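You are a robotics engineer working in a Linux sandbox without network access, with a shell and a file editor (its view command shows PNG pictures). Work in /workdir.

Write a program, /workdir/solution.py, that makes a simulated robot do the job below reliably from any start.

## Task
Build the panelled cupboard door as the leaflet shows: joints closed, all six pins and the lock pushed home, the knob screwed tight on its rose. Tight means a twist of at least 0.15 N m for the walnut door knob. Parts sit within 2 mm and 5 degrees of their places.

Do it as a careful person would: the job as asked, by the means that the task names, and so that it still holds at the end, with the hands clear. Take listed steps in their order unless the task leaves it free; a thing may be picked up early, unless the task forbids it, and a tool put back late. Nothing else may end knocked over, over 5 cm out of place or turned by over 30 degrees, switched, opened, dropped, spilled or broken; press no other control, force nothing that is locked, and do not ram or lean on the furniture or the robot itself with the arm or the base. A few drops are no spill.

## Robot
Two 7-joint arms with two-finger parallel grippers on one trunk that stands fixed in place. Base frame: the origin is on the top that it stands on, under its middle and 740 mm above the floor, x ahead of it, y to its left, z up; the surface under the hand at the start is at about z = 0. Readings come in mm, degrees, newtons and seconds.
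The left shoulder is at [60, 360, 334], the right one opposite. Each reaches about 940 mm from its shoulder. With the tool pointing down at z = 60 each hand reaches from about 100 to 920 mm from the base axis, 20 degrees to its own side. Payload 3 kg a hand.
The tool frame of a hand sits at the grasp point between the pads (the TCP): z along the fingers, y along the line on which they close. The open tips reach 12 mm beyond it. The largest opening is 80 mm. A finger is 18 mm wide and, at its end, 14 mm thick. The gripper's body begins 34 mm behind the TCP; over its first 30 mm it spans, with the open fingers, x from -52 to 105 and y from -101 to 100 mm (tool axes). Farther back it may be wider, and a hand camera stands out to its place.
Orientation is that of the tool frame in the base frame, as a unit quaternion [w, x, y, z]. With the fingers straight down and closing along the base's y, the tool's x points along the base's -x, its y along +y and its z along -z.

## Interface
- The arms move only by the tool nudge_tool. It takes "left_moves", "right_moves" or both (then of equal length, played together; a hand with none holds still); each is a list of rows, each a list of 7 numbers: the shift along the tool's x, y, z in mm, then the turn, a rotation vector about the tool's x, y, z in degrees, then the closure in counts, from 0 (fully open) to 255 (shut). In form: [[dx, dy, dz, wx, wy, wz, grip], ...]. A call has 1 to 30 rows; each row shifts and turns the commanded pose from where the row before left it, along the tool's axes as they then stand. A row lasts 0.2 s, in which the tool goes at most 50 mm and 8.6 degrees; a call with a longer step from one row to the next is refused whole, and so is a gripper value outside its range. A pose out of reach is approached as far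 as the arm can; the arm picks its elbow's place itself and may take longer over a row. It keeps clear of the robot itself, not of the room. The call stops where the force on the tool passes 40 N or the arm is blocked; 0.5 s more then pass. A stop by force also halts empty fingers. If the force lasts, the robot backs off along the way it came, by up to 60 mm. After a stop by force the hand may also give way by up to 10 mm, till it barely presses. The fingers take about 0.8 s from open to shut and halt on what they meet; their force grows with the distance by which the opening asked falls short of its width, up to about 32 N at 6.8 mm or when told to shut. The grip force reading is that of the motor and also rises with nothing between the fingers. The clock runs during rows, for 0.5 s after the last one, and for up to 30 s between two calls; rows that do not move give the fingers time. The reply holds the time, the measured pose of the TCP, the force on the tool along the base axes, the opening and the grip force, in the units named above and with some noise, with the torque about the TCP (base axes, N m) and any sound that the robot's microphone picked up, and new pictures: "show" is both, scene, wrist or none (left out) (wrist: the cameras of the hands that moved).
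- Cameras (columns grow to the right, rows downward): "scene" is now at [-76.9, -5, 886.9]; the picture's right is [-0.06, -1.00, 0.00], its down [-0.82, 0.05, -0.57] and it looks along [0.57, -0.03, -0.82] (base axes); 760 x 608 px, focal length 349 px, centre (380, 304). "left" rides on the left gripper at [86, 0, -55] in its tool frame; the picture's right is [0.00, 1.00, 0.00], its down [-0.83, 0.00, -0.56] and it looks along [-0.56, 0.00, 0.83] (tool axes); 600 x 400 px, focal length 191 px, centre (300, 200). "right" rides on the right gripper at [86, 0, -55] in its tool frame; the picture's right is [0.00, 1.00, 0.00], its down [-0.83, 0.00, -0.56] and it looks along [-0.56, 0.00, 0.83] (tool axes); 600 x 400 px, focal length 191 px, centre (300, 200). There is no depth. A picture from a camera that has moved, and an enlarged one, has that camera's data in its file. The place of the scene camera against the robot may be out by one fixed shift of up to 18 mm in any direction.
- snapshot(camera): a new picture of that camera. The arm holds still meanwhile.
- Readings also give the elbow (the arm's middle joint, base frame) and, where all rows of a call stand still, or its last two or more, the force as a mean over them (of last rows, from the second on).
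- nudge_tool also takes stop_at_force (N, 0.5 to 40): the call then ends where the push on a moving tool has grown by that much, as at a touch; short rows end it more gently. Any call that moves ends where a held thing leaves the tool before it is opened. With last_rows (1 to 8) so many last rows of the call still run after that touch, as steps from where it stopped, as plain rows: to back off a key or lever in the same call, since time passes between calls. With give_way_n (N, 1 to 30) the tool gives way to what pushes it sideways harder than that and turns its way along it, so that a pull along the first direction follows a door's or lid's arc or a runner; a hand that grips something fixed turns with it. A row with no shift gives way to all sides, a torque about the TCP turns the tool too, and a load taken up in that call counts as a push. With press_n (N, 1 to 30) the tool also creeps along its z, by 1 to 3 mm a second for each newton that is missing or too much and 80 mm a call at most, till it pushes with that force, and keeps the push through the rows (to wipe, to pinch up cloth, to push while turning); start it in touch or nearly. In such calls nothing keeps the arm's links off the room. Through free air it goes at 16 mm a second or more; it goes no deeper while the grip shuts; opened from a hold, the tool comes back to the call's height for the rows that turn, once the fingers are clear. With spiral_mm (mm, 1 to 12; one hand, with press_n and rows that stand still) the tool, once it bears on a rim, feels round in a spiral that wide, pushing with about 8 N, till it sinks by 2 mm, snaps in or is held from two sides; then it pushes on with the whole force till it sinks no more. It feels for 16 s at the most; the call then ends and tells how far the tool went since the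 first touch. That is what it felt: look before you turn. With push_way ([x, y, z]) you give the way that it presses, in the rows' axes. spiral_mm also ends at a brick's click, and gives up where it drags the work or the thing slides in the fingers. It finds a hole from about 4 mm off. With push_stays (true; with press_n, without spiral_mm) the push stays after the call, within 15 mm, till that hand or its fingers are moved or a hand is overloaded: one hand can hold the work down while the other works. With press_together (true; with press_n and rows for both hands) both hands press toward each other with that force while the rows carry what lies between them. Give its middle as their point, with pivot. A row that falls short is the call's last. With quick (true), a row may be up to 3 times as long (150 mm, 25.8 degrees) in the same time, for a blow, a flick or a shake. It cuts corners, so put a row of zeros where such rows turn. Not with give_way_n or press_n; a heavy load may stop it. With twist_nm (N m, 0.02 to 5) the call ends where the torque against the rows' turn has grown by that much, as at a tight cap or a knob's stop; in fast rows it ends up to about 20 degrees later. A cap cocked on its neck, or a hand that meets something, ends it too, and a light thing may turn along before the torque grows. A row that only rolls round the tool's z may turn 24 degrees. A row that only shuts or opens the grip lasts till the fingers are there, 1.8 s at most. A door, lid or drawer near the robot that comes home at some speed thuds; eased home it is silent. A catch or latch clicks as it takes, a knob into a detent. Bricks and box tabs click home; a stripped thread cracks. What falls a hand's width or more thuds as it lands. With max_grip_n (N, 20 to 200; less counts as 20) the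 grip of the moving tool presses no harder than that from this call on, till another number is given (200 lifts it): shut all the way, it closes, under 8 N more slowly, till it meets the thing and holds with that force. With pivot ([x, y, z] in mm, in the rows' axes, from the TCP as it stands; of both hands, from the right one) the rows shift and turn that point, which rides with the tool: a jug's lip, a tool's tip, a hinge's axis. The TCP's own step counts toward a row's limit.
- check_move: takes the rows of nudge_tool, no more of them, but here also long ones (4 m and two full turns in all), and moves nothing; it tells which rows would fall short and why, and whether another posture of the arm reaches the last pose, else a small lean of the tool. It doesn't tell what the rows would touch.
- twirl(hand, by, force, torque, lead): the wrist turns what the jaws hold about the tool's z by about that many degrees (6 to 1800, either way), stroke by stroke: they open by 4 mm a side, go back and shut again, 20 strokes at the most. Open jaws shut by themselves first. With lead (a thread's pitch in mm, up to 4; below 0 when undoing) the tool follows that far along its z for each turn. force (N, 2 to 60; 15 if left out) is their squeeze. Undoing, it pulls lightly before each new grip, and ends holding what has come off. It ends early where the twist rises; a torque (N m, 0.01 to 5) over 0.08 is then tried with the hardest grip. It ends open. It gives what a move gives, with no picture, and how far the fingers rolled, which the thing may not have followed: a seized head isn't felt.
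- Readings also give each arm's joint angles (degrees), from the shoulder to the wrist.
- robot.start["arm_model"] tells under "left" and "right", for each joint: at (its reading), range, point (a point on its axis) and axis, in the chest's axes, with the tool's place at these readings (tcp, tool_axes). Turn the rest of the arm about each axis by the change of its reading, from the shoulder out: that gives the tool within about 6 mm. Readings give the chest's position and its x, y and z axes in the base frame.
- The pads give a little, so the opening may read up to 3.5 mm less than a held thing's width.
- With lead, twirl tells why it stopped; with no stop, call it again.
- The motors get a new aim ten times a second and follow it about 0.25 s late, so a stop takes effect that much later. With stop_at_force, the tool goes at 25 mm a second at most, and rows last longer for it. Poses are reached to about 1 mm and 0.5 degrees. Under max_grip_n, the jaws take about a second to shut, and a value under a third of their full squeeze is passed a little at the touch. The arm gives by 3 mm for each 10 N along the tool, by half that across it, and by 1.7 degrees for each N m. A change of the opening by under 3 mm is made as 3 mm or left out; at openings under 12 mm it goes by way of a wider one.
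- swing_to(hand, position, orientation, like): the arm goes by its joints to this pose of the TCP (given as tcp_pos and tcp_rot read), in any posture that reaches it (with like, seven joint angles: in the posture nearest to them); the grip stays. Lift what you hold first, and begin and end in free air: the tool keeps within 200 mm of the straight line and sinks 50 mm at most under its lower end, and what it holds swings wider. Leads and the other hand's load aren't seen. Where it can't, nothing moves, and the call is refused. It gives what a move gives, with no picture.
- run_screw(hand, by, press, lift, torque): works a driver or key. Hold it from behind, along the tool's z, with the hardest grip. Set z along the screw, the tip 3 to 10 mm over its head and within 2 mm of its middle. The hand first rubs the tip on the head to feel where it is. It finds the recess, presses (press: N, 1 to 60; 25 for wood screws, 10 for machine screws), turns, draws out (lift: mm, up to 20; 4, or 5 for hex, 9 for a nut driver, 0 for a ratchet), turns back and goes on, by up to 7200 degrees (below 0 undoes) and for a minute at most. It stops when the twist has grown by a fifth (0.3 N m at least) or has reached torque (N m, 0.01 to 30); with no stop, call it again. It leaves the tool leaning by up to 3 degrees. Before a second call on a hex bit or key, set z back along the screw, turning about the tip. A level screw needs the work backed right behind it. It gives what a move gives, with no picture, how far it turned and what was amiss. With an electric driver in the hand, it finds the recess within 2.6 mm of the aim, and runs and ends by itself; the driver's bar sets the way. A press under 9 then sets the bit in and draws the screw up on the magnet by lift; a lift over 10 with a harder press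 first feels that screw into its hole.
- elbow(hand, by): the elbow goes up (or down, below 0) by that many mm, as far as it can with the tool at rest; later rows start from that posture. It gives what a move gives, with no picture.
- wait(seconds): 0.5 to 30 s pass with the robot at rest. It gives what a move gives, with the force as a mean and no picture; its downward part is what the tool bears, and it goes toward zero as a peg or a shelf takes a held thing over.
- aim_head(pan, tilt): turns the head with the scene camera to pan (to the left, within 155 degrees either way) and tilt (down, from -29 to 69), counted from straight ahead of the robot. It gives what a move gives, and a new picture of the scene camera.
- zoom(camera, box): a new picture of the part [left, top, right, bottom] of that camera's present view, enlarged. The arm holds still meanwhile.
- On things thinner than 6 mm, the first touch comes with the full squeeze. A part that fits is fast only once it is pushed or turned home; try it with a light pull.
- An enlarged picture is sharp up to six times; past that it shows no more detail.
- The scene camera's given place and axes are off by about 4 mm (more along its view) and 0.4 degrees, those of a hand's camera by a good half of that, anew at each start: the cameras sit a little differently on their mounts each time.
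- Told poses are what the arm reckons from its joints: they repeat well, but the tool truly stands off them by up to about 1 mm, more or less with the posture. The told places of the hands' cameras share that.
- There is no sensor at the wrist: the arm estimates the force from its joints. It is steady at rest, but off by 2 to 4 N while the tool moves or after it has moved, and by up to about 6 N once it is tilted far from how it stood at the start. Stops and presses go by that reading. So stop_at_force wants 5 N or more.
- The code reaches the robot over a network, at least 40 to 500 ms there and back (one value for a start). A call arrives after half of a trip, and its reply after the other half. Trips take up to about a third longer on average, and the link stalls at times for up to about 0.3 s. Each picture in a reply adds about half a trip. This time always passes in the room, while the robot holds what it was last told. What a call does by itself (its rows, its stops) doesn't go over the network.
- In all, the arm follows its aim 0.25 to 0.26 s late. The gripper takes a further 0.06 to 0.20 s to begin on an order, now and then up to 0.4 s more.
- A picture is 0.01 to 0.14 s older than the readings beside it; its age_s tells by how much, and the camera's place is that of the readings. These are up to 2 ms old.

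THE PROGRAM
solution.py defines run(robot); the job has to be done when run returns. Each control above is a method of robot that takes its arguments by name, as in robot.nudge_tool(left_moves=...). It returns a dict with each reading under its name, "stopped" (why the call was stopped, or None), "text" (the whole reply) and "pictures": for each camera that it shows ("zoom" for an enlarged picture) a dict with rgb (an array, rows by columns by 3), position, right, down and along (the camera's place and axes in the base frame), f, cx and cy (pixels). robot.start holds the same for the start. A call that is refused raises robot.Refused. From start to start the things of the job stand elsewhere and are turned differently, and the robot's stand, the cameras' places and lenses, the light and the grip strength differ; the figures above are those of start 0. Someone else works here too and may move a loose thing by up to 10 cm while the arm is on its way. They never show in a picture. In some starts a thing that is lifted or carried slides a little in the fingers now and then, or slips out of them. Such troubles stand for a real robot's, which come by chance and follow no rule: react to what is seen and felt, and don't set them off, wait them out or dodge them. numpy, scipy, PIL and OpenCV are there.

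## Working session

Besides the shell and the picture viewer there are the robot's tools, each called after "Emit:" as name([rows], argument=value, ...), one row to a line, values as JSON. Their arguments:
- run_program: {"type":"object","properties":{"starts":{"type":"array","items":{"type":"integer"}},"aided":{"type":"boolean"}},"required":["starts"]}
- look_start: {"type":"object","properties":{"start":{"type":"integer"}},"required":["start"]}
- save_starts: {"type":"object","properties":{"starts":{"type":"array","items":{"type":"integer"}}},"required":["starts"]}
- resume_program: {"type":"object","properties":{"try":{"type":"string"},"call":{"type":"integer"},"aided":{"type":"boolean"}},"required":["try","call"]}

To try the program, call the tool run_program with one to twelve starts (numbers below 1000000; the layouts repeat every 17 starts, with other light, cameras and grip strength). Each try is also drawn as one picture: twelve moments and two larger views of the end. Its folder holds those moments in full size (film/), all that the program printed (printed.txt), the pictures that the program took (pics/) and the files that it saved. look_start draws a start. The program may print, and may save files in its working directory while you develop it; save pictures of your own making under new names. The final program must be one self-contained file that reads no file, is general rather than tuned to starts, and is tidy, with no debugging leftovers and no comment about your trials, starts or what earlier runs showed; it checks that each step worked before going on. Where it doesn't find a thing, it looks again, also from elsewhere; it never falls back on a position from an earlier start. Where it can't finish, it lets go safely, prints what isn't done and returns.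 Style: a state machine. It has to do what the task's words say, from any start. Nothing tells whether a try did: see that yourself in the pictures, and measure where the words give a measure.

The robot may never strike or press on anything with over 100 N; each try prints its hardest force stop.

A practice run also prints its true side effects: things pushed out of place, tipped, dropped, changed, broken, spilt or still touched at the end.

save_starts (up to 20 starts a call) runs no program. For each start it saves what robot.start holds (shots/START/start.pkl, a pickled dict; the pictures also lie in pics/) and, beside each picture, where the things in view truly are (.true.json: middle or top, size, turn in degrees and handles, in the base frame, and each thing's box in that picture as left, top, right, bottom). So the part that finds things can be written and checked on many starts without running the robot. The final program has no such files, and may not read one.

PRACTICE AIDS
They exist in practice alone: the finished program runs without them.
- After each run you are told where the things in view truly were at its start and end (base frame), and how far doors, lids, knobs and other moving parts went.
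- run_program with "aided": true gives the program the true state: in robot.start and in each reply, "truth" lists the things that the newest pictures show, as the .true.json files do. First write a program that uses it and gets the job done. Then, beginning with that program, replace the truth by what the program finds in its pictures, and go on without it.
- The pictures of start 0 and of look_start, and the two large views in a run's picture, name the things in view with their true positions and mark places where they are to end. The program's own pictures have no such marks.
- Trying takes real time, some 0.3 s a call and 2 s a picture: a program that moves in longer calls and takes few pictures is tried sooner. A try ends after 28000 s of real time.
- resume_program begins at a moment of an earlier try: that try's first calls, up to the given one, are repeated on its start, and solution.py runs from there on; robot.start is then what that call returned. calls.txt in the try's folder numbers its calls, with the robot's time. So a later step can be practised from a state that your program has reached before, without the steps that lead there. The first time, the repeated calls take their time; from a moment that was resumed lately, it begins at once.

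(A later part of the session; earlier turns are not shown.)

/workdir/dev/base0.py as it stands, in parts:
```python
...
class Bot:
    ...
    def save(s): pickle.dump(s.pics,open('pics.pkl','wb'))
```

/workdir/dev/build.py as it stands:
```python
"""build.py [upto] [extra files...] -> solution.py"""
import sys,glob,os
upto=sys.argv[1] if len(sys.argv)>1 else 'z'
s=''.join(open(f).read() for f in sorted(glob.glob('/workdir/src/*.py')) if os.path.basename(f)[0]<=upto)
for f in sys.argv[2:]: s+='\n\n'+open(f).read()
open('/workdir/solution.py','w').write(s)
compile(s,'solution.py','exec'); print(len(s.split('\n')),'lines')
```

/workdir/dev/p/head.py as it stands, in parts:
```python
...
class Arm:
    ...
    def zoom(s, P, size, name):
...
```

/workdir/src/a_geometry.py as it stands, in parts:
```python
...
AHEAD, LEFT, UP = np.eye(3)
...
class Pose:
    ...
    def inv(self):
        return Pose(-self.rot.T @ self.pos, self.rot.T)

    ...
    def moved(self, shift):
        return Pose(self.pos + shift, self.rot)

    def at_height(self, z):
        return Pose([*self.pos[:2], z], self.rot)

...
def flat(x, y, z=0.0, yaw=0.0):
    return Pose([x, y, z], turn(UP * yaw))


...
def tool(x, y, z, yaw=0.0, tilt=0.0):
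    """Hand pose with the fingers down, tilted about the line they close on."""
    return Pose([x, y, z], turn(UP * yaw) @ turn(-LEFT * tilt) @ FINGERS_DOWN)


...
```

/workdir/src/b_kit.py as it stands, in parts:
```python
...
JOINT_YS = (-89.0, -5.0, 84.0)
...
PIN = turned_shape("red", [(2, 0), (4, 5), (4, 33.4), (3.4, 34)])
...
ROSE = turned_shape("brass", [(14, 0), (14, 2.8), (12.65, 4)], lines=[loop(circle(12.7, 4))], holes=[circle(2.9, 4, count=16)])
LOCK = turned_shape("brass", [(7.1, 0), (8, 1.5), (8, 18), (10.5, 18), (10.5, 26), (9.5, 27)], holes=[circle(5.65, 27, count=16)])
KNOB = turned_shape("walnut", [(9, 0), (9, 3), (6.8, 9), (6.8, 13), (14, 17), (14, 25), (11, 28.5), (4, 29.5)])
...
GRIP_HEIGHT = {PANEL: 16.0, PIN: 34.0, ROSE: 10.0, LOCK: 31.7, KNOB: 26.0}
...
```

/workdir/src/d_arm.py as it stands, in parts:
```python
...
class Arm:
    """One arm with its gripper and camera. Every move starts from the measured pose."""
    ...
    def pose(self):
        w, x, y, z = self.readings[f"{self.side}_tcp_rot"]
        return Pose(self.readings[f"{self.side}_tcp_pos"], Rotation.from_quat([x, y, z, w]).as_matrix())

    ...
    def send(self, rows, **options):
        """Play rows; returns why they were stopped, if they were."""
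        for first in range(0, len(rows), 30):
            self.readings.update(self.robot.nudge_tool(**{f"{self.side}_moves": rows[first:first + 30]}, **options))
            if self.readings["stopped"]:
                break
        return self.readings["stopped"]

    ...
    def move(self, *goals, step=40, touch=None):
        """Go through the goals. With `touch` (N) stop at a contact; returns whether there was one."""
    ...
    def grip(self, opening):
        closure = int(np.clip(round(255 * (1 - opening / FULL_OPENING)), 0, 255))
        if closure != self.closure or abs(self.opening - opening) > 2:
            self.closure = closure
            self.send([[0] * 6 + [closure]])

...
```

```bash
cd /workdir && cat > dev/lg.sh <<'E'
#!/bin/bash
# lg.sh run from_call to_call : log between the states that begin at those calls
awk -v a=$2 -v b=$3 '/^[A-Z]/{match($0,/call=[0-9]+/); c=substr($0,RSTART+5,RLENGTH-5)+0} c>=a && c<=b' /workdir/runs/$1/log.txt | grep -v "pic [0-9]" | sed 's/  */ /g; s/\[ /[/g' | cut -c1-${4:-150}
E
chmod +x dev/lg.sh; dev/lg.sh 019_start1 560 645 330
```

```text
CARRY rose t=892 call=562
 #564 nudge l [127.2 -46.8 65.7] y-0 w27.0 g37 F[1.9 -0.4 0.4] j3=-16 e541 
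 true [126.6 -46.6] z[56.0, 60.0] y0 t0
 true [126.6 -46.6] z[56.0, 60.0] y0 t0
 fit ROSE 0.95/66[126.4 -46.5 56.4 y-0.0 t0] 0.95/66[126.4 -46.5 56.4 y-0.0 t0]
 fit CLOSING 0.90/132[124.0 0.2 9.2 y-0.0 t0]
 door moved [0.9 -0.1 0.1 y-0.0 t0] now [439.7 47.3 0.3 y-0.4 t0]
 grip [-0. -0. 9.6] 0.0
SET_DOWN rose t=897 call=566
 #567 nudge l [127.7 -47.8 68.4] y-0 w27.0 g37 F[1.1 0.4 -1.4] j3=-16 e541 
 #568 nudge l [126.6 -46.4 53.2] y-0 w27.0 g37 F[1.4 -1.3 1. ] j3=-15 e534 
 #569 nudge l [127. -47.7 41.6] y-0 w27.0 g37 F[1.2 -0.9 0.2] j3=-15 e527 
 #570 nudge l [127.1 -47.5 41. ] y-0 w27.0 g36 F[1.3 -0.2 1.5] j3=-15 e526 TOUCH 
 #571 nudge l [127. -47.7 41. ] y-0 w34.8 g0 F[2.5 -0.8 -0.3] j3=-15 e526 
INSPECT rose t=907 call=571
 #574 nudge l [126.6 -46.4 100.3] y-0 w34.8 g0 F[1.8 -1. -1.9] j3=-17 e559 
 true [126.7 -47.4] z[29.0, 33.0] y0 t0
 fit CLOSING 0.86/131[124.0 0.2 9.2 y-0.0 t0]
 fit ROSE 0.90/84[126.9 -47.1 29.2 y0.0 t0] 0.89/82[127.0 -47.1 29.1 y0.0 t0]
 door moved [0.3 -0.2 0.0 y0.1 t0] now [440.0 47.1 0.3 y-0.4 t0]
 at [126.9 -47.1 29.2 y0.0 t0] done
SURVEY rose t=910 call=575
 #577 nudge l [-22.6 431.3 301. ] y0 w34.8 g0 F[1.9 -0.6 -0.8] j3=-36 e633 
 #578 swing l [-22.3 431.8 301.1] y0 w34.8 g0 F[1.1 0. 1.2] j3=3 e652 
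 loc LOCK 0.94[278.3 129.7 8.3 y-0.3 t1]
 loc KNOB 0.95[201.9 399.1 9.3 y0.1 t1]
CHOOSE rose t=917 call=580
 course left 0.19 grip [0. 0. 31.7] 0 tilt 0 goal [127.0 40.0 25.0 y0.0 t0]
EXAMINE lock t=917 call=581
 #583 nudge l [276.9 128. 104.4] y-80 w34.8 g0 F[1.5 0.4 -1.1] j3=15 e521 
 true [275.2 129.6] z[9.0, 36.0] y-179 t0
 #586 nudge l [278.3 129.8 104.7] y-0 w34.8 g0 F[1.4 0.7 -0.3] j3=0 e524 
 true [275.2 129.6] z[9.0, 36.0] y-179 t0
 loc LOCK 0.91[275.6 130.7 8.8 y-0.9 t1]
 course left 0.05 grip [0. 0. 31.7] 0 tilt 0 goal [127.0 40.0 25.0 y0.0 t0]
GRASP lock t=928 call=588
 #589 nudge l [278.3 129.9 104.6] y-0 w27.9 g0 F[1.4 0.8 -0.3] j3=0 e524 
 #591 nudge l [275.7 130. 66.4] y1 w27.9 g0 F[1.1 -0.2 0.7] j3=-0 e506 
 #592 nudge l [276.6 130.5 40.9] y1 w27.9 g0 F[1.1 -0.5 0.5] j3=-0 e492 
 #593 nudge l [276.7 130.5 41.2] y1 w19.8 g37 F[1.1 -0.5 0.8] j3=-0 e492 
 grip [1. 0. 32.4] 0.0
CARRY lock t=936 call=593
 #595 nudge l [127.6 40.2 86.4] y0 w19.8 g37 F[2.4 -1.5 -1.1] j3=2 e578 
 true [125.8 39.5] z[54.0, 82.0] y-180 t1
 true [125.8 39.5] z[54.0, 82.0] y-180 t1
 fit LOCK 0.95/71[126.8 40.3 54.9 y0.0 t0] 0.86/58[127.0 40.2 54.5 y0.0 t0]
 fit CLOSING 0.86/125[124.0 0.2 9.2 y-0.0 t0]
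 door moved [-0.5 0.2 -0.3 y-0.0 t0] now [439.5 47.4 -0.0 y-0.4 t0]
 grip [1. 0. 32.4] 0.0
SET_DOWN lock t=940 call=597
 #598 nudge l [127.9 40.3 89.6] y0 w19.8 g37 F[1.9 -0.7 -1.6] j3=2 e580 
 #599 nudge l [128.7 39.4 62.9] y0 w19.8 g37 F[1.4 -0.6 -1. ] j3=1 e565 
 #600 nudge l [127.9 40.2 52.4] y0 w19.8 g38 F[1.1 -0.6 -0.3] j3=2 e560 
 #601 nudge l [127.8 39.9 43.2] y0 w19.8 g37 F[0.5 -0.1 4.3] j3=2 e555 
 #602 nudge l [127.8 39.9 43.2] y0 w27.6 g0 F[1.5 -0.8 0.5] j3=2 e555 
INSPECT lock t=952 call=602
 #605 nudge l [126. 40.2 98.1] y0 w27.6 g0 F[1.7 -1. -1.4] j3=2 e584 
 true [126.2 39.4] z[11.0, 38.0] y-180 t0
 fit CLOSING 0.84/109[124.0 0.2 9.2 y-0.0 t0]
 fit LOCK 0.98/67[126.9 40.0 11.6 y0.0 t0] 0.98/67[127.0 40.0 11.5 y0.0 t0]
 door moved [-0.6 -0.1 0.1 y0.1 t0] now [438.9 47.3 0.1 y-0.2 t0]
 at [126.9 40.0 11.6 y0.0 t0] done
SURVEY lock t=954 call=606
 #608 nudge l [-18.1 433.3 300.4] y0 w27.6 g0 F[2.2 -0.7 -1.6] j3=-16 e650 
 loc KNOB 0.94[204.1 398.6 9.3 y0.1 t1]
CHOOSE lock t=959 call=610
 course left 0.22 grip [0. 0. 26.] 0 tilt 0 goal [127.0 -47.0 37.0 y0.0 t0]
EXAMINE knob t=959 call=611
 #613 nudge l [204.3 398.2 104.8] y-80 w27.6 g0 F[1.1 0.4 -0.2] j3=-12 e578 
 true [199.4 397.5] z[9.0, 39.0] y83 t0
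 #616 nudge l [204.1 398.2 106.6] y0 w27.6 g0 F[1. 0.2 -0.6] j3=-27 e573 
 true [199.4 397.5] z[9.0, 39.0] y83 t0
 loc KNOB 1.00[199.5 398.3 10.1 y0.1 t0]
 course left 0.18 grip [0. 0. 26.] 30 tilt 0 goal [127.0 -47.0 37.0 y-30.0 t0]
GRASP knob t=968 call=618
 #619 nudge l [204.1 398.3 106.6] y0 w34.8 g0 F[0.9 0.2 -0.6] j3=-27 e573 
 #621 nudge l [199.7 398. 66.9] y30 w34.8 g0 F[0.6 -0.4 0.2] j3=-30 e549 
 #622 nudge l [199.8 398.3 35.5] y30 w34.8 g0 F[0.6 -0.1 -0.3] j3=-27 e531 
 #623 nudge l [199.8 398.2 35.6] y30 w26.7 g37 F[0.6 -0.1 -0.3] j3=-27 e531 
 grip [0.1 0.1 25.5] 0.0
CARRY knob t=977 call=623
 #625 nudge l [127.5 -47.2 79.2] y0 w26.7 g37 F[2.3 0.8 -0.8] j3=-20 e546 
 true [126.3 -46.9] z[53.0, 83.0] y54 t1
 true [126.3 -46.9] z[53.0, 83.0] y54 t1
 fit KNOB 0.91/63[126.7 -46.5 53.4 y-30.0 t1] 0.91/63[126.7 -46.5 53.4 y-30.0 t1]
 fit CLOSING 0.86/104[124.0 0.2 9.2 y-0.0 t0]
 door moved [0.6 -0.2 0.3 y-0.0 t0] now [439.6 47.1 0.4 y-0.2 t0]
 grip [0.1 0.1 25.5] 0.0
SET_DOWN knob t=984 call=627
 #628 nudge l [126.7 -46.6 81.3] y0 w26.7 g37 F[2.3 -0.4 -0.7] j3=-20 e548 
 #629 nudge l [127.1 -46.9 68.6] y0 w26.7 g37 F[2.4 -0.3 1. ] j3=-19 e541 
 #630 nudge l [127.8 -47. 63. ] y0 w26.7 g37 F[0.9 -0.3 1. ] j3=-19 e537 TOUCH 
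SCREW knob t=991 call=630
 #631 twirl l [127.2 -45.8 60.4] y100 w42.0 g0 F[2.1 0.3 -0.2] j3=44 e502 fingers rolled: 1160.0 | strokes: 7
 #632 twirl l [126. -47.4 58.9] y99 w42.0 g0 F[0. -0.4 -0.2] j3=46 e498 fingers rolled: 900.0 | strokes: 6
 #633 twirl l [126.2 -47.2 59. ] y-169 w42.0 g0 F[0.8 -0.5 -0.1] j3=32 e523 the twist at the wrist rose to the torque asked for fingers rolled: 129.0 | strokes: 3 | stopped: the twist at the wrist rose to the torque asked for
 #634 nudge l [126.2 -47.2 59. ] y-169 w42.0 g0 F[0.8 -0.5 -0.1] j3=32 e523 
 SETBACK the knob did not come tight
RECOVER knob t=1143 call=634
FIND_BOARD knob t=1143 call=634
 #636 nudge l [-22.2 432. 299.4] y0 w42.0 g0 F[1.3 -1.5 -0.7] j3=17 e649 
 loc BOARD 0.99[107.8 -0.8 -0.3 y-0.1 t1]
 loc EASEL_FOOT 0.69[-191.9 51.1 0.9 y0.5 t1]
 fit BOARD 1.00/830[111.0 0.0 -0.1 y-0.0 t0]
 fit FENCE 0.66/95[-11.9 -0.5 9.6 y0.3 t1] 0.00/0[233.5 -0.0 9.0 y-180.0 t0]
 fit RACK 0.97/109[143.7 221.8 8.7 y0.1 t0] 0.00/0[78.0 -222.0 9.0 y180.0 t0]
 door moved [0.7 -0.4 -0.4 y-0.1 t0] now [440.2 46.7 0.0 y-0.4 t0]
SURVEY knob t=1150 call=639
CHOOSE knob t=1150 call=641
 course left 0.18 grip [0. 0. 26.] 30 tilt 0 goal [127.0 -47.0 37.0 y-30.0 t0]
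INSPECT knob t=1150 call=641
 #644 nudge r [126.1 -46.8 99. ] y0 w79.8 g0 F[-1.2 -1.3 -1.1] j3=33 e546 
 true [126.1 -45.9] z[33.0, 62.0] y24 t0
 fit CLOSING 0.85/108[124.0 0.2 9.2 y-0.0 t0]
 fit KNOB 0.98/101[126.9 -47.0 32.0 y-0.0 t0] 0.98/101[126.9 -47.0 32.0 y-0.0 t0]
 door moved [1.0 1.7 0.2 y-0.1 t0] now [441.3 48.4 0.2 y-0.5 t0]
 at [126.9 -47.0 32.0 y-0.0 t0] 
SCREW knob t=1158 call=645
 #648 nudge r [127. -47.2 66.4] y0 w79.8 g0 F[-0.6 -0.7 -1.7] j3=31 e527 
 #649 nudge r [126.9 -47.3 66.3] y0 w34.8 g0 F[-0.7 -0.8 -1.8] j3=31 e527 
 #650 nudge r [127. -46.9 58.1] y0 w34.8 g0 F[-1.6 -0.2 -1.1] j3=30 e522 
 #651 twirl r [126.5 -46.6 58. ] y-14 w42.0 g0 F[-0.4 0.3 -1.3] j3=27 e527 the twist at the wrist rose to the torque asked for fingers rolled: 2.0 | strokes: 2 | stopped: the twist at the wrist rose to the torque asked for
 #652 nudge r [126.6 -46.6 58. ] y-14 w42.0 g0 F[-0.6 0.3 -1.3] j3=27 e527 
 SETBACK the knob did not come tight
```

```bash
cd /workdir && dev/lg.sh 019_start0 466 608 170 | grep -v "loc \(ROSE\|LOCK\|KNOB\|BOARD\|EASEL\)\|fit \(FENCE\|RACK\|BOARD\)" | head -120
```

```text
GRASP pin 4 t=780 call=467
 #469 nudge l [124.5 263.9 65.3] y30 w14.7 g0 F[0.4 0.6 1.9] j3=-25 e591 
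 #470 nudge l [124.4 264.4 46.2] y29 w14.7 g0 F[1.3 1.1 2.9] j3=-23 e580 
 #471 nudge l [124.4 264.3 46.1] y29 w7.0 g32 F[1.3 1.1 3. ] j3=-22 e580 
 grip [0.4 0.2 34.4] 0.0
CARRY pin 4 t=790 call=471
 #473 nudge l [142.4 178.6 88.7] y22 w0.0 g26 F[0.8 0. 1.2] j3=-25 e590 stopped in row 10 (left hand): the held thing left the tool; the commanded pose is now the measure
 SETBACK stopped in row 10 (left hand): the held thing left the tool; the commanded pose is now the measured one
 grip [0.4 0.2 34.4] 0.0
RECOVER pin 4 t=793 call=473
 #474 nudge l [142.3 178.6 88.6] y22 w5.9 g0 F[0.9 0.1 1.2] j3=-25 e590 
FIND_BOARD pin 4 t=794 call=474
 #476 nudge l [-16.1 434.5 298.8] y-0 w5.9 g0 F[-0.9 -0.2 2.3] j3=-38 e631 
 #477 swing l [-16.4 434. 299.2] y-0 w5.9 g0 F[0.1 -0.9 1.4] j3=3 e652 
 door moved [0.9 0.3 -0.7 y-0.5 t0] now [438.6 44.7 0.0 y-0.3 t0]
SURVEY pin 4 t=802 call=480
 loc PIN 0.98[163.4 179.5 12.1 y0.1 t3] 0.90[164.2 221.8 12.1 y0.0 t2] 0.86[138.1 209.7 12.0 y0.0 t1]
CHOOSE pin 4 t=802 call=482
 course left 0.54 grip [0. 0. 34.] 0 tilt 0 goal [118.0 -89.0 25.0 y0.0 t0]
EXAMINE pin 4 t=802 call=483
 #485 nudge l [164.9 179.6 105.6] y-80 w5.9 g0 F[-0.8 0.1 1.1] j3=14 e592 
 true [163.4 181.2] z[12.0, 46.0] y0 t0
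 #488 nudge l [164.1 179.8 105.2] y-0 w5.9 g0 F[-0.3 -1.1 2.3] j3=0 e593 
 true [163.4 181.2] z[12.0, 46.0] y0 t0
 loc PIN 0.85[163.7 181.4 12.0 y0.8 t1]
 course left 0.10 grip [0. 0. 34.] 0 tilt 0 goal [118.0 -89.0 25.0 y0.0 t0]
 cpu 2.8
GRASP pin 4 t=816 call=490
 #491 nudge l [164.2 179.8 105.2] y0 w15.0 g0 F[0. -0.7 2. ] j3=-0 e593 
 #493 nudge l [163.8 181. 65.6] y0 w15.0 g0 F[0.5 1. 1.4] j3=0 e575 
 #494 nudge l [163.4 181.6 46.2] y1 w15.0 g0 F[1. 0.7 0.8] j3=-1 e564 
 #495 nudge l [163.4 181.6 46.3] y1 w6.8 g32 F[1.1 0.6 1.1] j3=-1 e564 
 grip [-0.4 -0. 34.3] 0.0
CARRY pin 4 t=826 call=495
 #497 nudge l [119.1 -89.3 88.3] y0 w6.8 g32 F[0.9 -0.6 0.1] j3=3 e544 
 true [118.8 -89. ] z[54.0, 88.0] y-1 t0
 true [118.8 -89. ] z[54.0, 88.0] y-1 t0
 fit PIN 0.81/37[119.9 -90.3 53.7 y0.1 t0] 0.80/37[119.8 -90.3 53.8 y0.1 t0]
 fit CLOSING 0.87/174[124.2 -0.8 9.2 y0.0 t0]
 door moved [-1.0 0.1 0.1 y0.4 t0] now [437.6 44.8 0.1 y0.1 t0]
 grip [-0.4 -0. 34.3] 0.0
SET_DOWN pin 4 t=831 call=499
 #500 nudge l [117.6 -89.1 91.8] y0 w6.8 g32 F[1.2 -0.9 0.2] j3=3 e548 
 #501 nudge l [118.2 -89.2 65.4] y0 w6.8 g32 F[0.5 -1.9 2. ] j3=3 e534 
 #502 nudge l [117.5 -88.9 54.6] y-0 w6.8 g32 F[1.9 -0.7 2. ] j3=3 e528 
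 #503 nudge l [117.6 -89. 46. ] y-0 w6.8 g32 F[1.8 -0.6 2. ] j3=3 e523 TOUCH 
 #504 nudge l [117.5 -89. 45.8] y-0 w14.7 g0 F[0.6 -0.5 1.1] j3=3 e523 
INSPECT pin 4 t=843 call=504
 #507 nudge l [118. -89. 100.3] y0 w14.7 g0 F[0.8 1.2 1.5] j3=3 e552 
 true [117.3 -88.9] z[12.0, 46.0] y-1 t0
 fit CLOSING 0.87/161[124.2 -0.8 9.2 y0.0 t0]
 fit PIN 1.00/60[118.0 -89.2 12.5 y-0.0 t0] 1.00/60[118.0 -89.2 12.6 y-0.0 t0]
 door moved [-0.4 1.0 -0.4 y-0.0 t0] now [437.3 45.8 -0.3 y0.0 t0]
 at [118.0 -89.2 12.5 y-0.0 t0] done
SURVEY pin 4 t=846 call=508
 #510 nudge l [-13.3 434.8 302.2] y-0 w14.7 g0 F[-0.5 -0.2 1.6] j3=-17 e650 
 loc PIN 0.90[140.4 207.6 12.0 y0.1 t1] 0.88[167.3 219.8 12.1 y0.0 t1]
CHOOSE pin 4 t=852 call=512
 course left 0.21 grip [0. 0. 34.] 0 tilt 0 goal [118.0 -5.0 25.0 y0.0 t0]
EXAMINE pin 5 t=852 call=513
 #515 nudge l [139.7 206.6 104.1] y-80 w14.7 g0 F[-0.6 -0.1 1.3] j3=-6 e606 
 true [136.8 208.1] z[23.0, 57.0] y-7 t0
 #518 nudge l [139.8 208.2 105.4] y0 w14.7 g0 F[-0.5 1. 0.9] j3=-20 e604 
 true [136.8 208.1] z[23.0, 57.0] y-7 t0
 loc PIN 0.58[128.6 208.1 30.9 y-3.7 t3]
 course left 0.12 grip [0. 0. 34.] 0 tilt 0 goal [118.0 -5.0 25.0 y0.0 t0]
 cpu 3.3
GRASP pin 5 t=863 call=520
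 #522 nudge l [130.2 208. 65.6] y-4 w14.7 g0 F[-0.2 -0.6 2.8] j3=-17 e589 
 #523 nudge l [129.2 208.1 65.9] y-4 w14.7 g0 F[-0.2 -0.7 2.8] j3=-17 e589 
 #524 nudge l [129.1 208.1 65.9] y-4 w6.4 g32 F[-0.2 -0.3 3.4] j3=-17 e589 
 grip [-0.4 -0. 35. ] 0.0
CARRY pin 5 t=873 call=524
 #526 nudge l [117.6 -5.2 88.3] y-0 w6.6 g32 F[-0.4 -0.3 0.8] j3=-16 e570 
 true [125.8 -5.8] z[45.0, 79.0] y-6 t0
 true [125.8 -4.8] z[45.0, 79.0] y-6 t0
 fit PIN 0.57/18[117.7 -4.9 52.9 y-0.2 t0] 0.47/14[117.8 -5.0 50.3 y-0.2 t0]
 fit CLOSING 0.86/155[124.2 -0.8 9.2 y0.0 t0]
 door moved [0.3 -0.2 0.3 y0.0 t0] now [437.5 45.6 0.0 y0.0 t0]
 grip [-0.4 -0. 35. ] 0.0
SET_DOWN pin 5 t=877 call=528
 #529 nudge l [117.3 -5.1 90.6] y-0 w6.6 g32 F[0.6 -0.5 1.1] j3=-16 e571 
 #530 nudge l [117.9 -4.9 71.5] y-0 w6.6 g32 F[-1.1 0.6 1.1] j3=-15 e562 TOUCH 
 #531 nudge l [118.6 -4.9 74.7] y-0 w6.6 g33 F[-0.5 -0.1 0.4] j3=-15 e563 
 #532 nudge l [118.7 -4.8 71.6] y-0 w6.6 g32 F[-0.3 -0.5 1.6] j3=-15 e561 TOUCH 
 #533 nudge l [118. -3.8 74.2] y-0 w6.6 g32 F[-0.7 -0.4 1.1] j3=-15 e563 
 #534 nudge l [118.3 -4.2 71.5] y-0 w6.6 g32 F[-0.8 -0.1 2.9] j3=-15 e561 TOUCH 
 #535 nudge l [117.3 -3.8 74.7] y-0 w6.6 g32 F[-0.4 0.8 1.8] j3=-15 e563 
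 #536 nudge l [116.1 -4. 71.4] y-0 w6.6 g32 F[0.3 1.2 3.2] j3=-15 e562 TOUCH 
 #537 nudge l [116.1 -4.7 73.9] y-0 w6.6 g32 F[1. 1.1 2.5] j3=-15 e563 
 #538 nudge l [116.9 -4.9 71.1] y-0 w6.6 g32 F[1.1 1.1 2.6] j3=-15 e562 TOUCH 
 #539 nudge l [116.8 -5.6 74.1] y-0 w6.6 g32 F[1. 1.2 3.1] j3=-15 e563 
 #540 nudge l [116.6 -6.2 66. ] y-0 w6.6 g32 F[-0.3 1.2 3. ] j3=-14 e559 
 #541 nudge l [117.7 -6.5 63.8] y-0 w6.6 g32 F[1.2 0.9 2.6] j3=-14 e557 TOUCH 
 #542 nudge l [117.8 -5.6 67.4] y-0 w6.6 g32 F[0.5 0.6 1.5] j3=-14 e560 
 #543 nudge l [118.3 -5.7 63.6] y-0 w6.6 g32 F[0.6 0.8 2.1] j3=-14 e557 TOUCH 
 #544 nudge l [119.1 -5.2 67.4] y-0 w6.6 g32 F[-0.7 -0.6 1.9] j3=-14 e558 
 #545 nudge l [119.8 -5.1 63.9] y-0 w6.6 g32 F[-0.1 -0.1 2.1] j3=-14 e556 TOUCH 
 #546 nudge l [118.7 -4.1 67. ] y-0 w6.6 g32 F[-0.2 -1.8 1.7] j3=-14 e559 
 #547 nudge l [119.8 -4.2 63.8] y-0 w6.6 g32 F[-0.1 -0.7 2.4] j3=-14 e557 TOUCH 
 #548 nudge l [119. -3.2 67.3] y-0 w6.6 g32 F[1.5 -1.8 1. ] j3=-14 e559 
 #549 nudge l [118.5 -2.9 63.8] y-0 w6.6 g32 F[1.1 -1.2 1.7] j3=-14 e558 TOUCH 
 #550 nudge l [117.7 -2.8 67.2] y0 w6.6 g32 F[0.2 0.1 0.5] j3=-14 e560 
 #551 nudge l [118.2 -3.4 63.5] y0 w6.6 g32 F[1.3 0.1 2. ] j3=-14 e558 TOUCH 
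 #552 nudge l [116.2 -2.7 66.7] y0 w6.6 g32 F[2.1 0.1 1.9] j3=-14 e560 
 #553 nudge l [115.9 -2.4 62.9] y0 w6.6 g32 F[0.1 -0.3 1.9] j3=-13 e558 TOUCH 
 #554 nudge l [115.5 -4.4 65.9] y0 w6.6 g32 F[0.9 0.5 1.7] j3=-14 e560 
 #555 nudge l [115.9 -3.9 62.6] y0 w6.6 g32 F[1.8 1.8 1.9] j3=-13 e558 TOUCH 
 #556 nudge l [115.5 -5.1 64.8] y0 w6.6 g32 F[2.5 0.7 -1.6] j3=-14 e559 
 #557 nudge l [115.5 -5.4 63. ] y-0 w6.6 g32 F[1.2 -0.5 1.5] j3=-13 e559 TOUCH 
 #558 nudge l [114.8 -5.4 65.4] y-0 w6.6 g32 F[0.3 -0.2 0.6] j3=-14 e560 
 #559 nudge l [116.1 -5.9 62.7] y-0 w6.6 g32 F[-0.3 -0.3 1.2] j3=-14 e557 TOUCH 
 #560 nudge l [116.1 -6.7 65.8] y-0 w6.6 g32 F[-0.4 0.4 1.4] j3=-14 e559 
 #561 nudge l [116.6 -6.8 62.8] y-0 w6.6 g32 F[-0.8 0.4 1.9] j3=-13 e557 TOUCH 
 #562 nudge l [117.2 -7.8 66.5] y-0 w6.6 g32 F[0.1 0.8 0.9] j3=-14 e558 
 #563 nudge l [117. -7. 63.] y-0 w6.6 g32 F[0. -0.8 2. ] j3=-13 e557 TOUCH 
 #564 nudge l [119.5 -7. 66.7] y-0 w6.6 g32 F[1. -0.4 1.2] j3=-13 e558 
 #565 nudge l [118.6 -7.3 63.2] y-0 w6.6 g33 F[0.3 0.2 2.5] j3=-13 e557 TOUCH 
 #566 nudge l [119.6 -5.8 66.5] y-0 w6.6 g32 F[-0.4 0.2 1.7] j3=-13 e558 
 #567 nudge l [119.8 -6.1 63.1] y-0 w6.6 g32 F[-0.7 0.6 2.8] j3=-14 e556 TOUCH 
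```

```bash
cd /workdir && ls dev dev/p runs; grep -l -i "tilt" dev/p/*.py; dev/lg.sh 019_start2 236 275 150 | grep -v "loc \(ROSE\|LOCK\|KNOB\|BOARD\|EASEL\|PIN\)\|fit \(FENCE\|RACK\|BOARD\)" | head -50
```

```text
dev:
base0.py
base1.py
build.py
cal0.py
layouts.py
lg.sh
load.py
p
rect.py
sheet.py
sheet2.py
t1.py
t10.py
t11.py
t12.py
t2.py
t3.py
t4.py
t5.py
t6.py
t7.py
t8.py
t9.py
tools.py

dev/p:
data1.py
head.py
log.py
probe1.py
probe2.py
reach1.py

runs:
002_start0
003_start0
004_start0
005_start13
006_start13
007_start0
008_start0
009_start0
010_start17
010_start34
011_start22
011_start25
011_start31
011_start51
012_start22
013_start22
014_start11
014_start15
014_start2
014_start6
014_start7
014_start9
015_start9
016_start9
017_start10
017_start11
017_start12
017_start2
017_start6
017_start7
018_start0
019_start0
019_start1
019_start2
019_start9
dev/p/head.py
dev/p/log.py
SET_DOWN lower panel t=332 call=236
 #237 nudge l [184.4 34.9 72.9] y-0 w57.9 g30 F[-2. 0.1 -0.8] j3=14 e551 
 #238 nudge l [184.5 34.7 31.9] y0 w57.9 g30 F[0.9 -1. -0.6] j3=12 e528 
 #239 nudge l [184.9 34.5 25.1] y-0 w57.9 g30 F[-0.8 -2.5 0.5] j3=13 e523 TOUCH 
 #240 nudge l [184.7 34.9 24.8] y-0 w65.9 g0 F[0.2 -2.1 -0.1] j3=13 e523 
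INSPECT lower panel t=339 call=240
 #243 nudge l [100.5 17.1 165.2] y0 w65.9 g0 F[-2.7 0. -0.1] j3=20 e618 
 true [61.9 -45. ] z[9.0, 29.0] y-180 t0
 fit HANGING 0.91/180[0.0 0.0 9.0 y-0.0 t0]
 fit PANEL 0.79/64[184.8 34.7 8.9 y-0.7 t0] 0.79/64[184.9 34.7 8.9 y-0.7 t0]
 door moved [-0.5 0.2 0.2 y-0.2 t0] now [388.6 -4.7 -0.0 y-0.2 t0]
 at [184.8 34.7 8.9 y-0.7 t0] 
GUIDE lower panel t=341 call=244
 #247 nudge l [209.3 34.4 66. ] y-1 w65.9 g0 F[-2.3 0.5 -2.8] j3=14 e536 
 #248 nudge l [210.1 34.3 25. ] y-1 w65.9 g0 F[-0.9 1.3 0. ] j3=12 e512 
 #249 nudge l [210.1 34.3 25.1] y-1 w0.0 g24 F[-0.9 1.3 0.1] j3=12 e512 
 SETBACK the jaws did not close on the lower panel
RECOVER lower panel t=348 call=249
 #250 nudge l [210.1 34.3 25. ] y-1 w6.1 g0 F[-0.9 1.3 0. ] j3=12 e512 
FIND_BOARD lower panel t=349 call=250
 #252 nudge l [27.7 484.6 300.7] y0 w6.1 g0 F[-1.8 -1.2 -2.2] j3=-1 e652 
 door moved [0.6 -0.3 0.0 y0.2 t0] now [389.3 -5.0 0.0 y-0.0 t0]
SURVEY lower panel t=354 call=255
 loc CLOSING 1.00[189.3 -341.0 9.2 y16.5 t0]
 cpu 3.3
CHOOSE lower panel t=354 call=257
 course left 0.15 grip [0. 0. 16.] 180 tilt 0 goal [184.0 35.0 9.0 y180.0 t0]
INSPECT lower panel t=354 call=257
 #260 nudge r [100.3 17.8 165.2] y0 w20.2 g0 F[-0.3 -1. -0.2] j3=37 e605 
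 true [61.8 -45. ] z[9.0, 29.0] y-180 t0
 SETBACK the lower panel is not at its place
 fit HANGING 0.90/175[0.0 0.0 9.0 y0.0 t0]
 fit PANEL 0.07/0[72.8 35.0 9.0 y-0.0 t0] 0.02/0[68.4 35.0 9.0 y-0.1 t0]
 door moved [0.1 -0.3 -0.2 y-0.1 t0] now [389.4 -5.3 -0.2 y-0.1 t0]
RECOVER lower panel t=363 call=261
FIND_BOARD lower panel t=363 call=261
 #263 nudge r [29.7 -474.5 299.3] y0 w20.2 g0 F[0.7 -0.9 -0.7] j3=10 e651 
 door moved [-0.1 0.3 0.2 y0.1 t0] now [389.3 -5.0 0.0 y-0.0 t0]
SURVEY lower panel t=367 call=266
 loc PANEL 0.97[189.4 111.1 8.2 y-0.5 t1]
 loc CLOSING 1.00[189.3 -340.9 9.2 y16.5 t0]
 cpu 4.8
CHOOSE lower panel t=367 call=268
 course right 0.28 grip [0. 0. 16.] 0 tilt 0 goal [184.0 35.0 9.0 y0.0 t0]
EXAMINE lower panel t=367 call=269
 #271 nudge r [190.3 110.9 134.4] y-0 w20.2 g0 F[-0.9 -0.8 -1.1] j3=29 e513 
 true [187.7 111.1] z[9.0, 29.0] y0 t0
 loc PANEL 1.00[188.4 111.0 8.7 y-0.2 t0]
 course right 0.02 grip [0. 0. 16.] 0 tilt 0 goal [184.0 35.0 9.0 y0.0 t0]
GRASP lower panel t=379 call=273
```

```bash
cd /workdir && dev/lg.sh 019_start9 340 400 150 | grep -v "loc \(ROSE\|LOCK\|KNOB\|BOARD\|EASEL\|PIN\)\|fit \(FENCE\|RACK\|BOARD\)" | head -60; dev/lg.sh 019_start2 655 676 200 | grep -v "loc \|fit "
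```

```text
GRASP closing stile t=454 call=342
 #343 nudge l [118.6 -195. 130.9] y-127 w44.4 g0 F[0.3 -1.4 -0.6] j3=32 e582 
 #345 nudge l [203. -208.5 66.3] y-68 w44.4 g0 F[1.1 -0.5 0.3] j3=16 e507 
 #346 nudge l [203.6 -208.5 24.5] y-68 w44.4 g0 F[0.3 -0.3 0.6] j3=15 e483 
 #347 nudge l [203.8 -208.4 24.7] y-68 w37.8 g30 F[0.5 -0.4 0.6] j3=15 e483 
 grip [0. 27.7 15.3] 0.0
CARRY closing stile t=464 call=347
 #349 nudge l [156.4 28.1 69.2] y-90 w37.8 g30 F[0.6 -0.9 -1.1] j3=20 e545 
 true [156.1 0.4] z[53.0, 86.0] y0 t1
 fit CLOSING 0.96/133[156.3 0.1 53.7 y-0.2 t0] 0.96/133[156.3 0.1 53.7 y-0.2 t0]
 grip [0. 27.7 15.3] 0.0
SET_DOWN closing stile t=468 call=350
 #351 nudge l [156. 27.7 72.3] y-90 w37.8 g30 F[-0.3 0. -0.4] j3=20 e547 
 #352 nudge l [156. 27.8 30.2] y-90 w37.8 g30 F[-0.5 -1.1 0.7] j3=18 e523 
 #353 nudge l [156.4 27.8 24.8] y-90 w37.8 g30 F[-0.1 0.6 2.1] j3=18 e520 TOUCH 
 #354 nudge l [156.3 27.7 24.8] y-90 w44.7 g0 F[-0.3 -0.2 1.6] j3=18 e520 
INSPECT closing stile t=476 call=354
 #357 nudge l [99.6 1.2 165.2] y-0 w44.7 g0 F[1.3 0. 2.6] j3=10 e619 
 true [156.8 -0.3] z[9.0, 41.0] y0 t0
 fit HANGING 0.92/185[0.0 0.0 9.0 y-0.0 t0]
 fit CLOSING 1.00/232[155.9 -0.4 9.0 y-0.0 t0] 1.00/232[155.9 -0.4 9.0 y-0.0 t0]
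 door moved [0.1 0.1 0.1 y-0.0 t0] now [412.6 75.2 -0.1 y-45.1 t0]
 at [155.9 -0.4 9.0 y-0.0 t0] 
PUSH closing stile t=481 call=358
 #361 nudge l [190.6 0.1 65.7] y-0 w44.7 g0 F[1.8 0.1 0.9] j3=8 e531 
 #362 nudge l [191.1 0.1 66.1] y-0 w79.8 g0 F[1.9 0.2 1.4] j3=8 e531 
 #363 nudge l [191.4 -0.1 41.2] y-0 w79.8 g0 F[1.2 0.5 1. ] j3=8 e517 TOUCH 
 SETBACK the fingers met something on their way down
RECOVER closing stile t=487 call=363
FIND_BOARD closing stile t=487 call=363
 #365 nudge l [-283.1 289.3 301. ] y45 w79.8 g0 F[0.8 -2.2 0.6] j3=-12 e650 
 door moved [-0.1 -0.7 0.1 y0.7 t0] now [412.1 74.7 0.0 y-44.4 t0]
SURVEY closing stile t=493 call=368
CHOOSE closing stile t=493 call=370
 course left 1.35 grip [0. 28. 15.] -90 tilt 0 goal [156.0 0.0 9.0 y0.0 t0]
INSPECT closing stile t=493 call=370
 #373 nudge l [100. 0.3 162.5] y-0 w79.8 g0 F[-1.2 -0.3 0.1] j3=14 e617 
 true [168.7 -68.2] z[9.0, 41.0] y-1 t0
 SETBACK the closing stile is not at its place
 fit HANGING 0.91/180[0.0 0.0 9.0 y-0.0 t0]
 fit CLOSING 0.26/15[131.6 -0.4 9.0 y-0.3 t0] 0.20/9[156.6 -0.1 9.0 y-0.2 t0]
 door moved [0.1 0.7 -0.0 y-0.7 t0] now [412.6 75.2 -0.0 y-45.1 t0]
RECOVER closing stile t=502 call=374
FIND_BOARD closing stile t=502 call=374
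 #376 nudge l [-283. 289.1 301.3] y45 w79.8 g0 F[0.5 -0.3 0. ] j3=-13 e649 
 door moved [-0.1 -0.7 0.0 y0.7 t0] now [412.1 74.7 0.0 y-44.4 t0]
SURVEY closing stile t=507 call=379
 loc CLOSING 1.00[169.2 -67.5 9.3 y-0.3 t1]
 cpu 3.7
CHOOSE closing stile t=507 call=381
 course right 0.97 grip [0. 28. 15.] 90 tilt 0 goal [156.0 0.0 9.0 y0.0 t0]
EXAMINE closing stile t=507 call=382
 #384 nudge r [254.7 -125.9 134.8] y-0 w39.3 g0 F[-0.8 1.1 1. ] j3=23 e634 
 true [168.7 -68.2] z[9.0, 41.0] y-1 t0
 loc CLOSING 1.00[167.8 -69.7 9.8 y-0.4 t0]
 course right 1.26 grip [0. 28. 15.] 90 tilt 0 goal [156.0 0.0 9.0 y0.0 t0]
GRASP closing stile t=517 call=386
 #387 nudge r [254.9 -126. 134.9] y-0 w45.3 g0 F[-0.9 1.1 1. ] j3=23 e634 
 #389 nudge r [168.1 -41.4 66.7] y89 w45.3 g0 F[-0.1 -0.4 -0.9] j3=32 e576 
 #390 nudge r [168. -41.5 24.9] y90 w45.3 g0 F[-0.2 1. 1.6] j3=27 e551 
SCREW knob t=870 call=659
 #660 twirl l [125.3 -45.2 61.4] y99 w42.2 g0 F[-1.2 -1.3 -2. ] j3=46 e503 fingers rolled: 1160.0 | strokes: 7
 #661 twirl l [124.2 -45.6 60.3] y99 w41.9 g0 F[-0.6 -2.8 -2.1] j3=48 e499 fingers rolled: 900.0 | strokes: 6
 #662 twirl l [124. -45.3 60.5] y-176 w41.9 g0 F[0. 0.2 -1. ] j3=35 e525 the twist at the wrist rose to the torque asked for fingers rolled: 126.0 | strokes: 3 | stopped: the twist at the wrist rose t
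 #663 nudge l [124. -45.3 60.5] y-176 w41.9 g0 F[0.1 0.3 -1. ] j3=35 e525 
 SETBACK the knob did not come tight
RECOVER knob t=1022 call=663
FIND_BOARD knob t=1022 call=663
 #665 nudge l [25.8 482.7 301.6] y0 w41.9 g0 F[-0.4 -1.2 -1. ] j3=18 e648 
 door moved [-1.5 -1.5 -0.0 y0.2 t0] now [389.3 -5.0 0.0 y-0.0 t0]
SURVEY knob t=1028 call=668
CHOOSE knob t=1028 call=670
 course left 0.20 grip [0. 0. 26.] 0 tilt 0 goal [127.0 -47.0 37.0 y0.0 t0]
INSPECT knob t=1028 call=670
 #673 nudge r [127.2 -47.1 100.5] y-0 w15.4 g0 F[-0.9 -0.5 -1. ] j3=22 e592 
 true [126.7 -43.9] z[33.0, 62.0] y155 t0
 door moved [1.0 2.7 0.6 y0.2 t0] now [390.2 -2.3 0.6 y0.2 t0]
 at [126.9 -47.0 32.2 y-0.0 t0] 
SCREW knob t=1033 call=674
 #677 nudge r [126.3 -47.4 73.6] y0 w15.4 g0 F[-1.7 -1. 2.6] j3=20 e578 stopped in row 4 (right hand): the force on the tool passed its limit at 40 N (the readings are from after the stop); th 
 SETBACK stopped in row 4 (right hand): the force on the tool passed its limit at 40 N (the readings are from after the stop); the commanded pose is now the measured one
```

```bash
cd /workdir && grep -n "^CHOOSE closing\|^CHOOSE pin 6\|^CHOOSE lock" runs/019_start{0,1,2,9}/log.txt; sed -n 350,362p runs/019_start1/calls.txt; cat > dev/p/tilt.py <<'E'
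def run(robot):
    rd=dict(robot.start); st=dict(robot.start)
    st['pictures']={s:robot.snapshot(camera=s)['pictures'][s] for s in('left','right')}
    class R:
        start=st; Refused=robot.Refused
        def __getattr__(s,n): return getattr(robot,n)
    arm=Arm(R(),'right',rd)
    arm.grip(20)
    out=[]
    for t in (0,20,25,30,35,40,45,55,-40,-45,-50,-55,-60,-65,-70,-80):
        try:
            hi=9+(40 if abs(t)<41 else 90)
            if t in(0,-40): arm.move(arm.pose.moved(UP*50),tool(580,-230,150,90,t))
            arm.move(arm.pose.at_height(max(hi,arm.pose.pos[2]+10)),tool(580,-230,hi,90,t))
            arm.move(tool(580,-230,10,90,t),step=2,touch=6)
            p=arm.pose; out.append(f"{t}:{p.pos[2]-9:.1f}({180-p.tilt:.1f})")
        except Exception as e: out.append(f"{t}:{str(e)[:40]}")
    arm.move(arm.pose.moved(UP*50))
    print(*out)
E
python3 dev/build.py z dev/p/tilt.py
```

```text
runs/019_start0/log.txt:563:CHOOSE closing stile t=626 call=370
runs/019_start0/log.txt:963:CHOOSE pin 6 t=1015 call=613
runs/019_start0/log.txt:984:CHOOSE pin 6 t=1015 call=618
runs/019_start0/log.txt:1006:CHOOSE pin 6 t=1015 call=623
runs/019_start0/log.txt:1028:CHOOSE pin 6 t=1015 call=628
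runs/019_start0/log.txt:1050:CHOOSE pin 6 t=1015 call=633
runs/019_start0/log.txt:1072:CHOOSE pin 6 t=1015 call=638
runs/019_start0/log.txt:1094:CHOOSE pin 6 t=1015 call=643
runs/019_start0/log.txt:1116:CHOOSE pin 6 t=1015 call=648
runs/019_start0/log.txt:1138:CHOOSE pin 6 t=1015 call=653
runs/019_start0/log.txt:1171:CHOOSE pin 6 t=1085 call=667
runs/019_start0/log.txt:1177:CHOOSE pin 6 t=1095 call=670
runs/019_start0/log.txt:1210:CHOOSE pin 6 t=1110 call=684
runs/019_start0/log.txt:1232:CHOOSE pin 6 t=1110 call=689
runs/019_start0/log.txt:1254:CHOOSE pin 6 t=1110 call=694
runs/019_start0/log.txt:1260:CHOOSE pin 6 t=1132 call=697
runs/019_start0/log.txt:1294:CHOOSE pin 6 t=1151 call=712
runs/019_start0/log.txt:1300:CHOOSE pin 6 t=1162 call=715
runs/019_start0/log.txt:1333:CHOOSE pin 6 t=1177 call=729
runs/019_start0/log.txt:1339:CHOOSE pin 6 t=1188 call=732
runs/019_start0/log.txt:1372:CHOOSE pin 6 t=1203 call=746
runs/019_start0/log.txt:1378:CHOOSE pin 6 t=1213 call=749
runs/019_start1/log.txt:555:CHOOSE closing stile t=617 call=371
runs/019_start1/log.txt:848:CHOOSE pin 6 t=874 call=549
runs/019_start1/log.txt:942:CHOOSE lock t=959 call=610
runs/019_start2/log.txt:608:CHOOSE closing stile t=535 call=392
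runs/019_start2/log.txt:902:CHOOSE pin 6 t=760 call=571
runs/019_start2/log.txt:996:CHOOSE lock t=835 call=632
runs/019_start9/log.txt:536:CHOOSE closing stile t=493 call=370
runs/019_start9/log.txt:567:CHOOSE closing stile t=507 call=381
runs/019_start9/log.txt:641:CHOOSE closing stile t=583 call=433
runs/019_start9/log.txt:932:CHOOSE pin 6 t=836 call=611
runs/019_start9/log.txt:1027:CHOOSE lock t=923 call=673
350 587.0 s nudge_tool
351 588.7 s nudge_tool
352 589.0 s check_move
353 589.4 s check_move
354 593.4 s nudge_tool
355 593.7 s zoom
356 594.3 s check_move
357 594.6 s check_move
358 596.5 s nudge_tool
359 597.9 s nudge_tool
360 601.1 s nudge_tool
361 603.5 s nudge_tool
362 606.1 s nudge_tool
1564 lines
```

Emit:
resume_program(try="019_start1", call=371, aided=true)

```text
start 1: the program ran to its end; ended at 756 s after 43 calls; force stops 0; side effects: none; picture: runs/020_start1/film.png
truly, at the start (base frame, mm): top door rail middle [480.0, -217.0, 19.0], turned -87.0 degrees; narrow door rail middle [480.0, -140.0, 19.0], turned 88.0 degrees; wide door rail middle [479.0, -373.0, 19.0], turned -62.0 degrees; raised walnut panel middle [417.0, 249.0, 19.0], turned 111.0 degrees; raised walnut panel middle [458.0, 350.0, 19.0], turned 86.0 degrees; closing stile middle [629.0, 31.0, 25.0], turned -87.0 degrees; red joint pin middle [562.0, 225.0, 29.0], turned 90.0 degrees; red joint pin middle [562.0, 267.0, 29.0], turned 90.0 degrees; red joint pin middle [562.0, 309.0, 29.0], turned 90.0 degrees; red joint pin middle [604.0, 225.0, 29.0], turned 90.0 degrees; red joint pin middle [604.0, 267.0, 29.0], turned 90.0 degrees; red joint pin middle [604.0, 309.0, 29.0], turned 90.0 degrees; brass lock barrel middle [716.0, 175.0, 23.0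], turned -89.0 degrees; brass knob rose middle [672.0, 245.0, 21.0], turned 90.0 degrees; walnut door knob middle [640.0, 444.0, 24.0], turned 173.0 degrees; cupboard door kit board middle [550.0, 45.0, 12.0], turned 90.0 degrees
truly, at the end (base frame, mm): top door rail middle [501.0, -44.0, 19.0], turned 90.0 degrees; narrow door rail middle [501.0, 40.0, 19.0], turned 90.0 degrees; wide door rail middle [501.0, 129.0, 19.0], turned 90.0 degrees; raised walnut panel middle [500.0, 81.0, 19.0], turned 90.0 degrees; raised walnut panel middle [500.0, 1.0, 19.0], turned 90.0 degrees; closing stile middle [563.0, 45.0, 25.0], turned 90.0 degrees; red joint pin middle [562.0, 225.0, 29.0], turned 90.0 degrees; red joint pin middle [562.0, 267.0, 29.0], turned 90.0 degrees; red joint pin middle [562.0, 309.0, 29.0], turned 90.0 degrees; red joint pin middle [604.0, 225.0, 29.0], turned 90.0 degrees; red joint pin middle [604.0, 267.0, 29.0], turned 90.0 degrees; red joint pin middle [604.0, 309.0, 29.0], turned 90.0 degrees; brass lock barrel middle [716.0, 175.0, 23.0], turned -89.0 degrees; brass knob rose middle [672.0, 245.0, 21.0], turned 90.0 degrees; walnut door knob middle [640.0, 444.0, 24.0], turned 173.0 degrees; cupboard door kit board middle [550.0, 45.0, 12.0], turned 90.0 degrees
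0:13.1(0.3) 20:15.1(20.0) 25:15.7(24.9) 30:15.8(29.9) 35:15.9(34.9) 40:24.0(39.7) 45:33.2(44.9) 55:50.4(54.9) -40:15.7(40.1) -45:15.6(45.1) -50:15.1(50.2) -55:17.0(54.9) -60:22.8(59.8) -65:28.3(64.7) -70:34.0(70.0) -80:43.7(80.0)
```

```bash
cd /workdir && grep -h -B3 "SETBACK.*held thing" runs/019_start0/log.txt | cut -c1-110 | head -8; grep -h "left the tool" runs/01[01]*/printed.txt runs/01[01]*/log.txt 2>/dev/null | cut -c1-200 | head; cat > dev/p/drop.py <<'E'
def run(robot):
    rd=dict(robot.start); st=dict(robot.start)
    st['pictures']={s:robot.snapshot(camera=s)['pictures'][s] for s in('left','right')}
    class R:
        start=st; Refused=robot.Refused
        def __getattr__(s,n): return getattr(robot,n)
    arm=Arm(R(),'left',rd)
    T=robot.snapshot(camera='scene')['truth']
    ro=[t for t in T if 'rose' in t['name']][0]; D=flat(*ro['centre'][:2],0,ro['yaw']-90)@flat(-233,-200)
    rng=np.random.default_rng(int(ro['centre'][0]))
    holes=[(x,y) for x in(6,118) for y in JOINT_YS]
    jobs=[(t,PIN,holes[i]) for i,t in enumerate(t for t in T if 'joint pin' in t['name'])]
    jobs+=[([t for t in T if k in t['name']][0],s,h) for k,s,h in(('lock',LOCK,(127,40)),('door knob',KNOB,(127,-47)),('rose',ROSE,(127,-47)))]
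    for t,s,h in jobs:
        try:
            p=np.array([*t['centre'][:2],t['foot_top_z'][0]+GRIP_HEIGHT[s]]); top=54+GRIP_HEIGHT[s]
            arm.move(arm.pose.at_height(max(arm.pose.pos[2],110)),tool(*p[:2],110,D.yaw)); arm.grip(s.width+7)
            arm.move(tool(*p,D.yaw),step=10); arm.grip(0)
            arm.move(tool(*p[:2],top,D.yaw),step=20)
            rows=arm.rows([D@tool(*h,top,0)],20,8,1); k=int(rng.integers(0,len(rows)))
            for r in rows[k:]: r[6]=int(255*(1-(s.width+6)/80))
            arm.closure=rows[-1][6]
            arm.send(rows+[[0]*6+[arm.closure]]*3); print(t['name'][:9],k,len(rows),end='; ')
        except Exception as e: print(t['name'],str(e)[:50])
    arm.move(arm.pose.moved(UP*50),arm.home); robot.wait(seconds=3)
    r=robot.zoom(camera='scene',box=[200,130,560,418]); from PIL import Image; Image.fromarray(r['pictures']['zoom']['rgb']).save('end.png')
    print()
    for t in robot.snapshot(camera='scene')['truth']:
        if any(k in t['name'] for k in('joint pin','lock','knob')): print(t['name'][:11],np.round(D.inv@np.array(t['centre'],float)),t['foot_top_z'],'y',t['yaw'],'t',t['tilt'])
E
python3 dev/build.py z dev/p/drop.py
```

```text
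    grip [ 0.1 -0.  15.4] 0.0
CARRY top rail t=175 call=97
      #99 nudge r [  74.2 -185.1   69.8] y89 w18.5 g0 F[-0.5 -0.7  0.7] j3=32 e588 stopped in row 16 (right ha
  SETBACK stopped in row 16 (right hand): the held thing left the tool; the commanded pose is now the measured
--
    grip [ 0.4  0.2 34.4] 0.0
CARRY pin 4 t=790 call=471
      #473 nudge l [142.4 178.6  88.7] y22 w0.0 g26 F[0.8 0.  1.2] j3=-25 e590 stopped in row 10 (left hand): 
carry      r [493.8, -172.5, 74.7] e [0. 0. 0.] a [0. 0. 0.] F [-0.5, -0.1, -1.6] T [-0.1, -0.16, -0.03] w 8.2 0.1 q [  8  18  13 142 -11  21 -17] stopped in row 6 (right hand): the held thing left th
carry      l [524.9, 354.3, 77.7] e [0. 0. 0.] a [0. 0. 0.] F [0.3, 1.1, 0.5] T [-0.1, -0.17, -0.09] w 0.0 29.4 q [-13  16  12 144 -10  20   0] stopped in row 1 (left hand): the held thing left the to
move       r [670.4, -310.1, 73.4] e [0. 0. 0.] a [0. 0. 0.] F [0.1, -1.7, 2.2] T [0.28, 0.0, -0.03] w 12.4 0.0 q [ 10  33  -5 113   5  34 -60] stopped in row 3 (right hand): the held thing left the t
carry      r [505.5, -131.7, 75.0] e [-27.5 -87.7   0. ] a [ -0.3   0.1 -89.1] F [0.2, -0.5, 0.7] T [0.11, -0.14, 0.28] w 1.3 0.1 q [  9  21  16 136 -14  24 -54] stopped in row 12 (right hand): the he
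1574 lines
```

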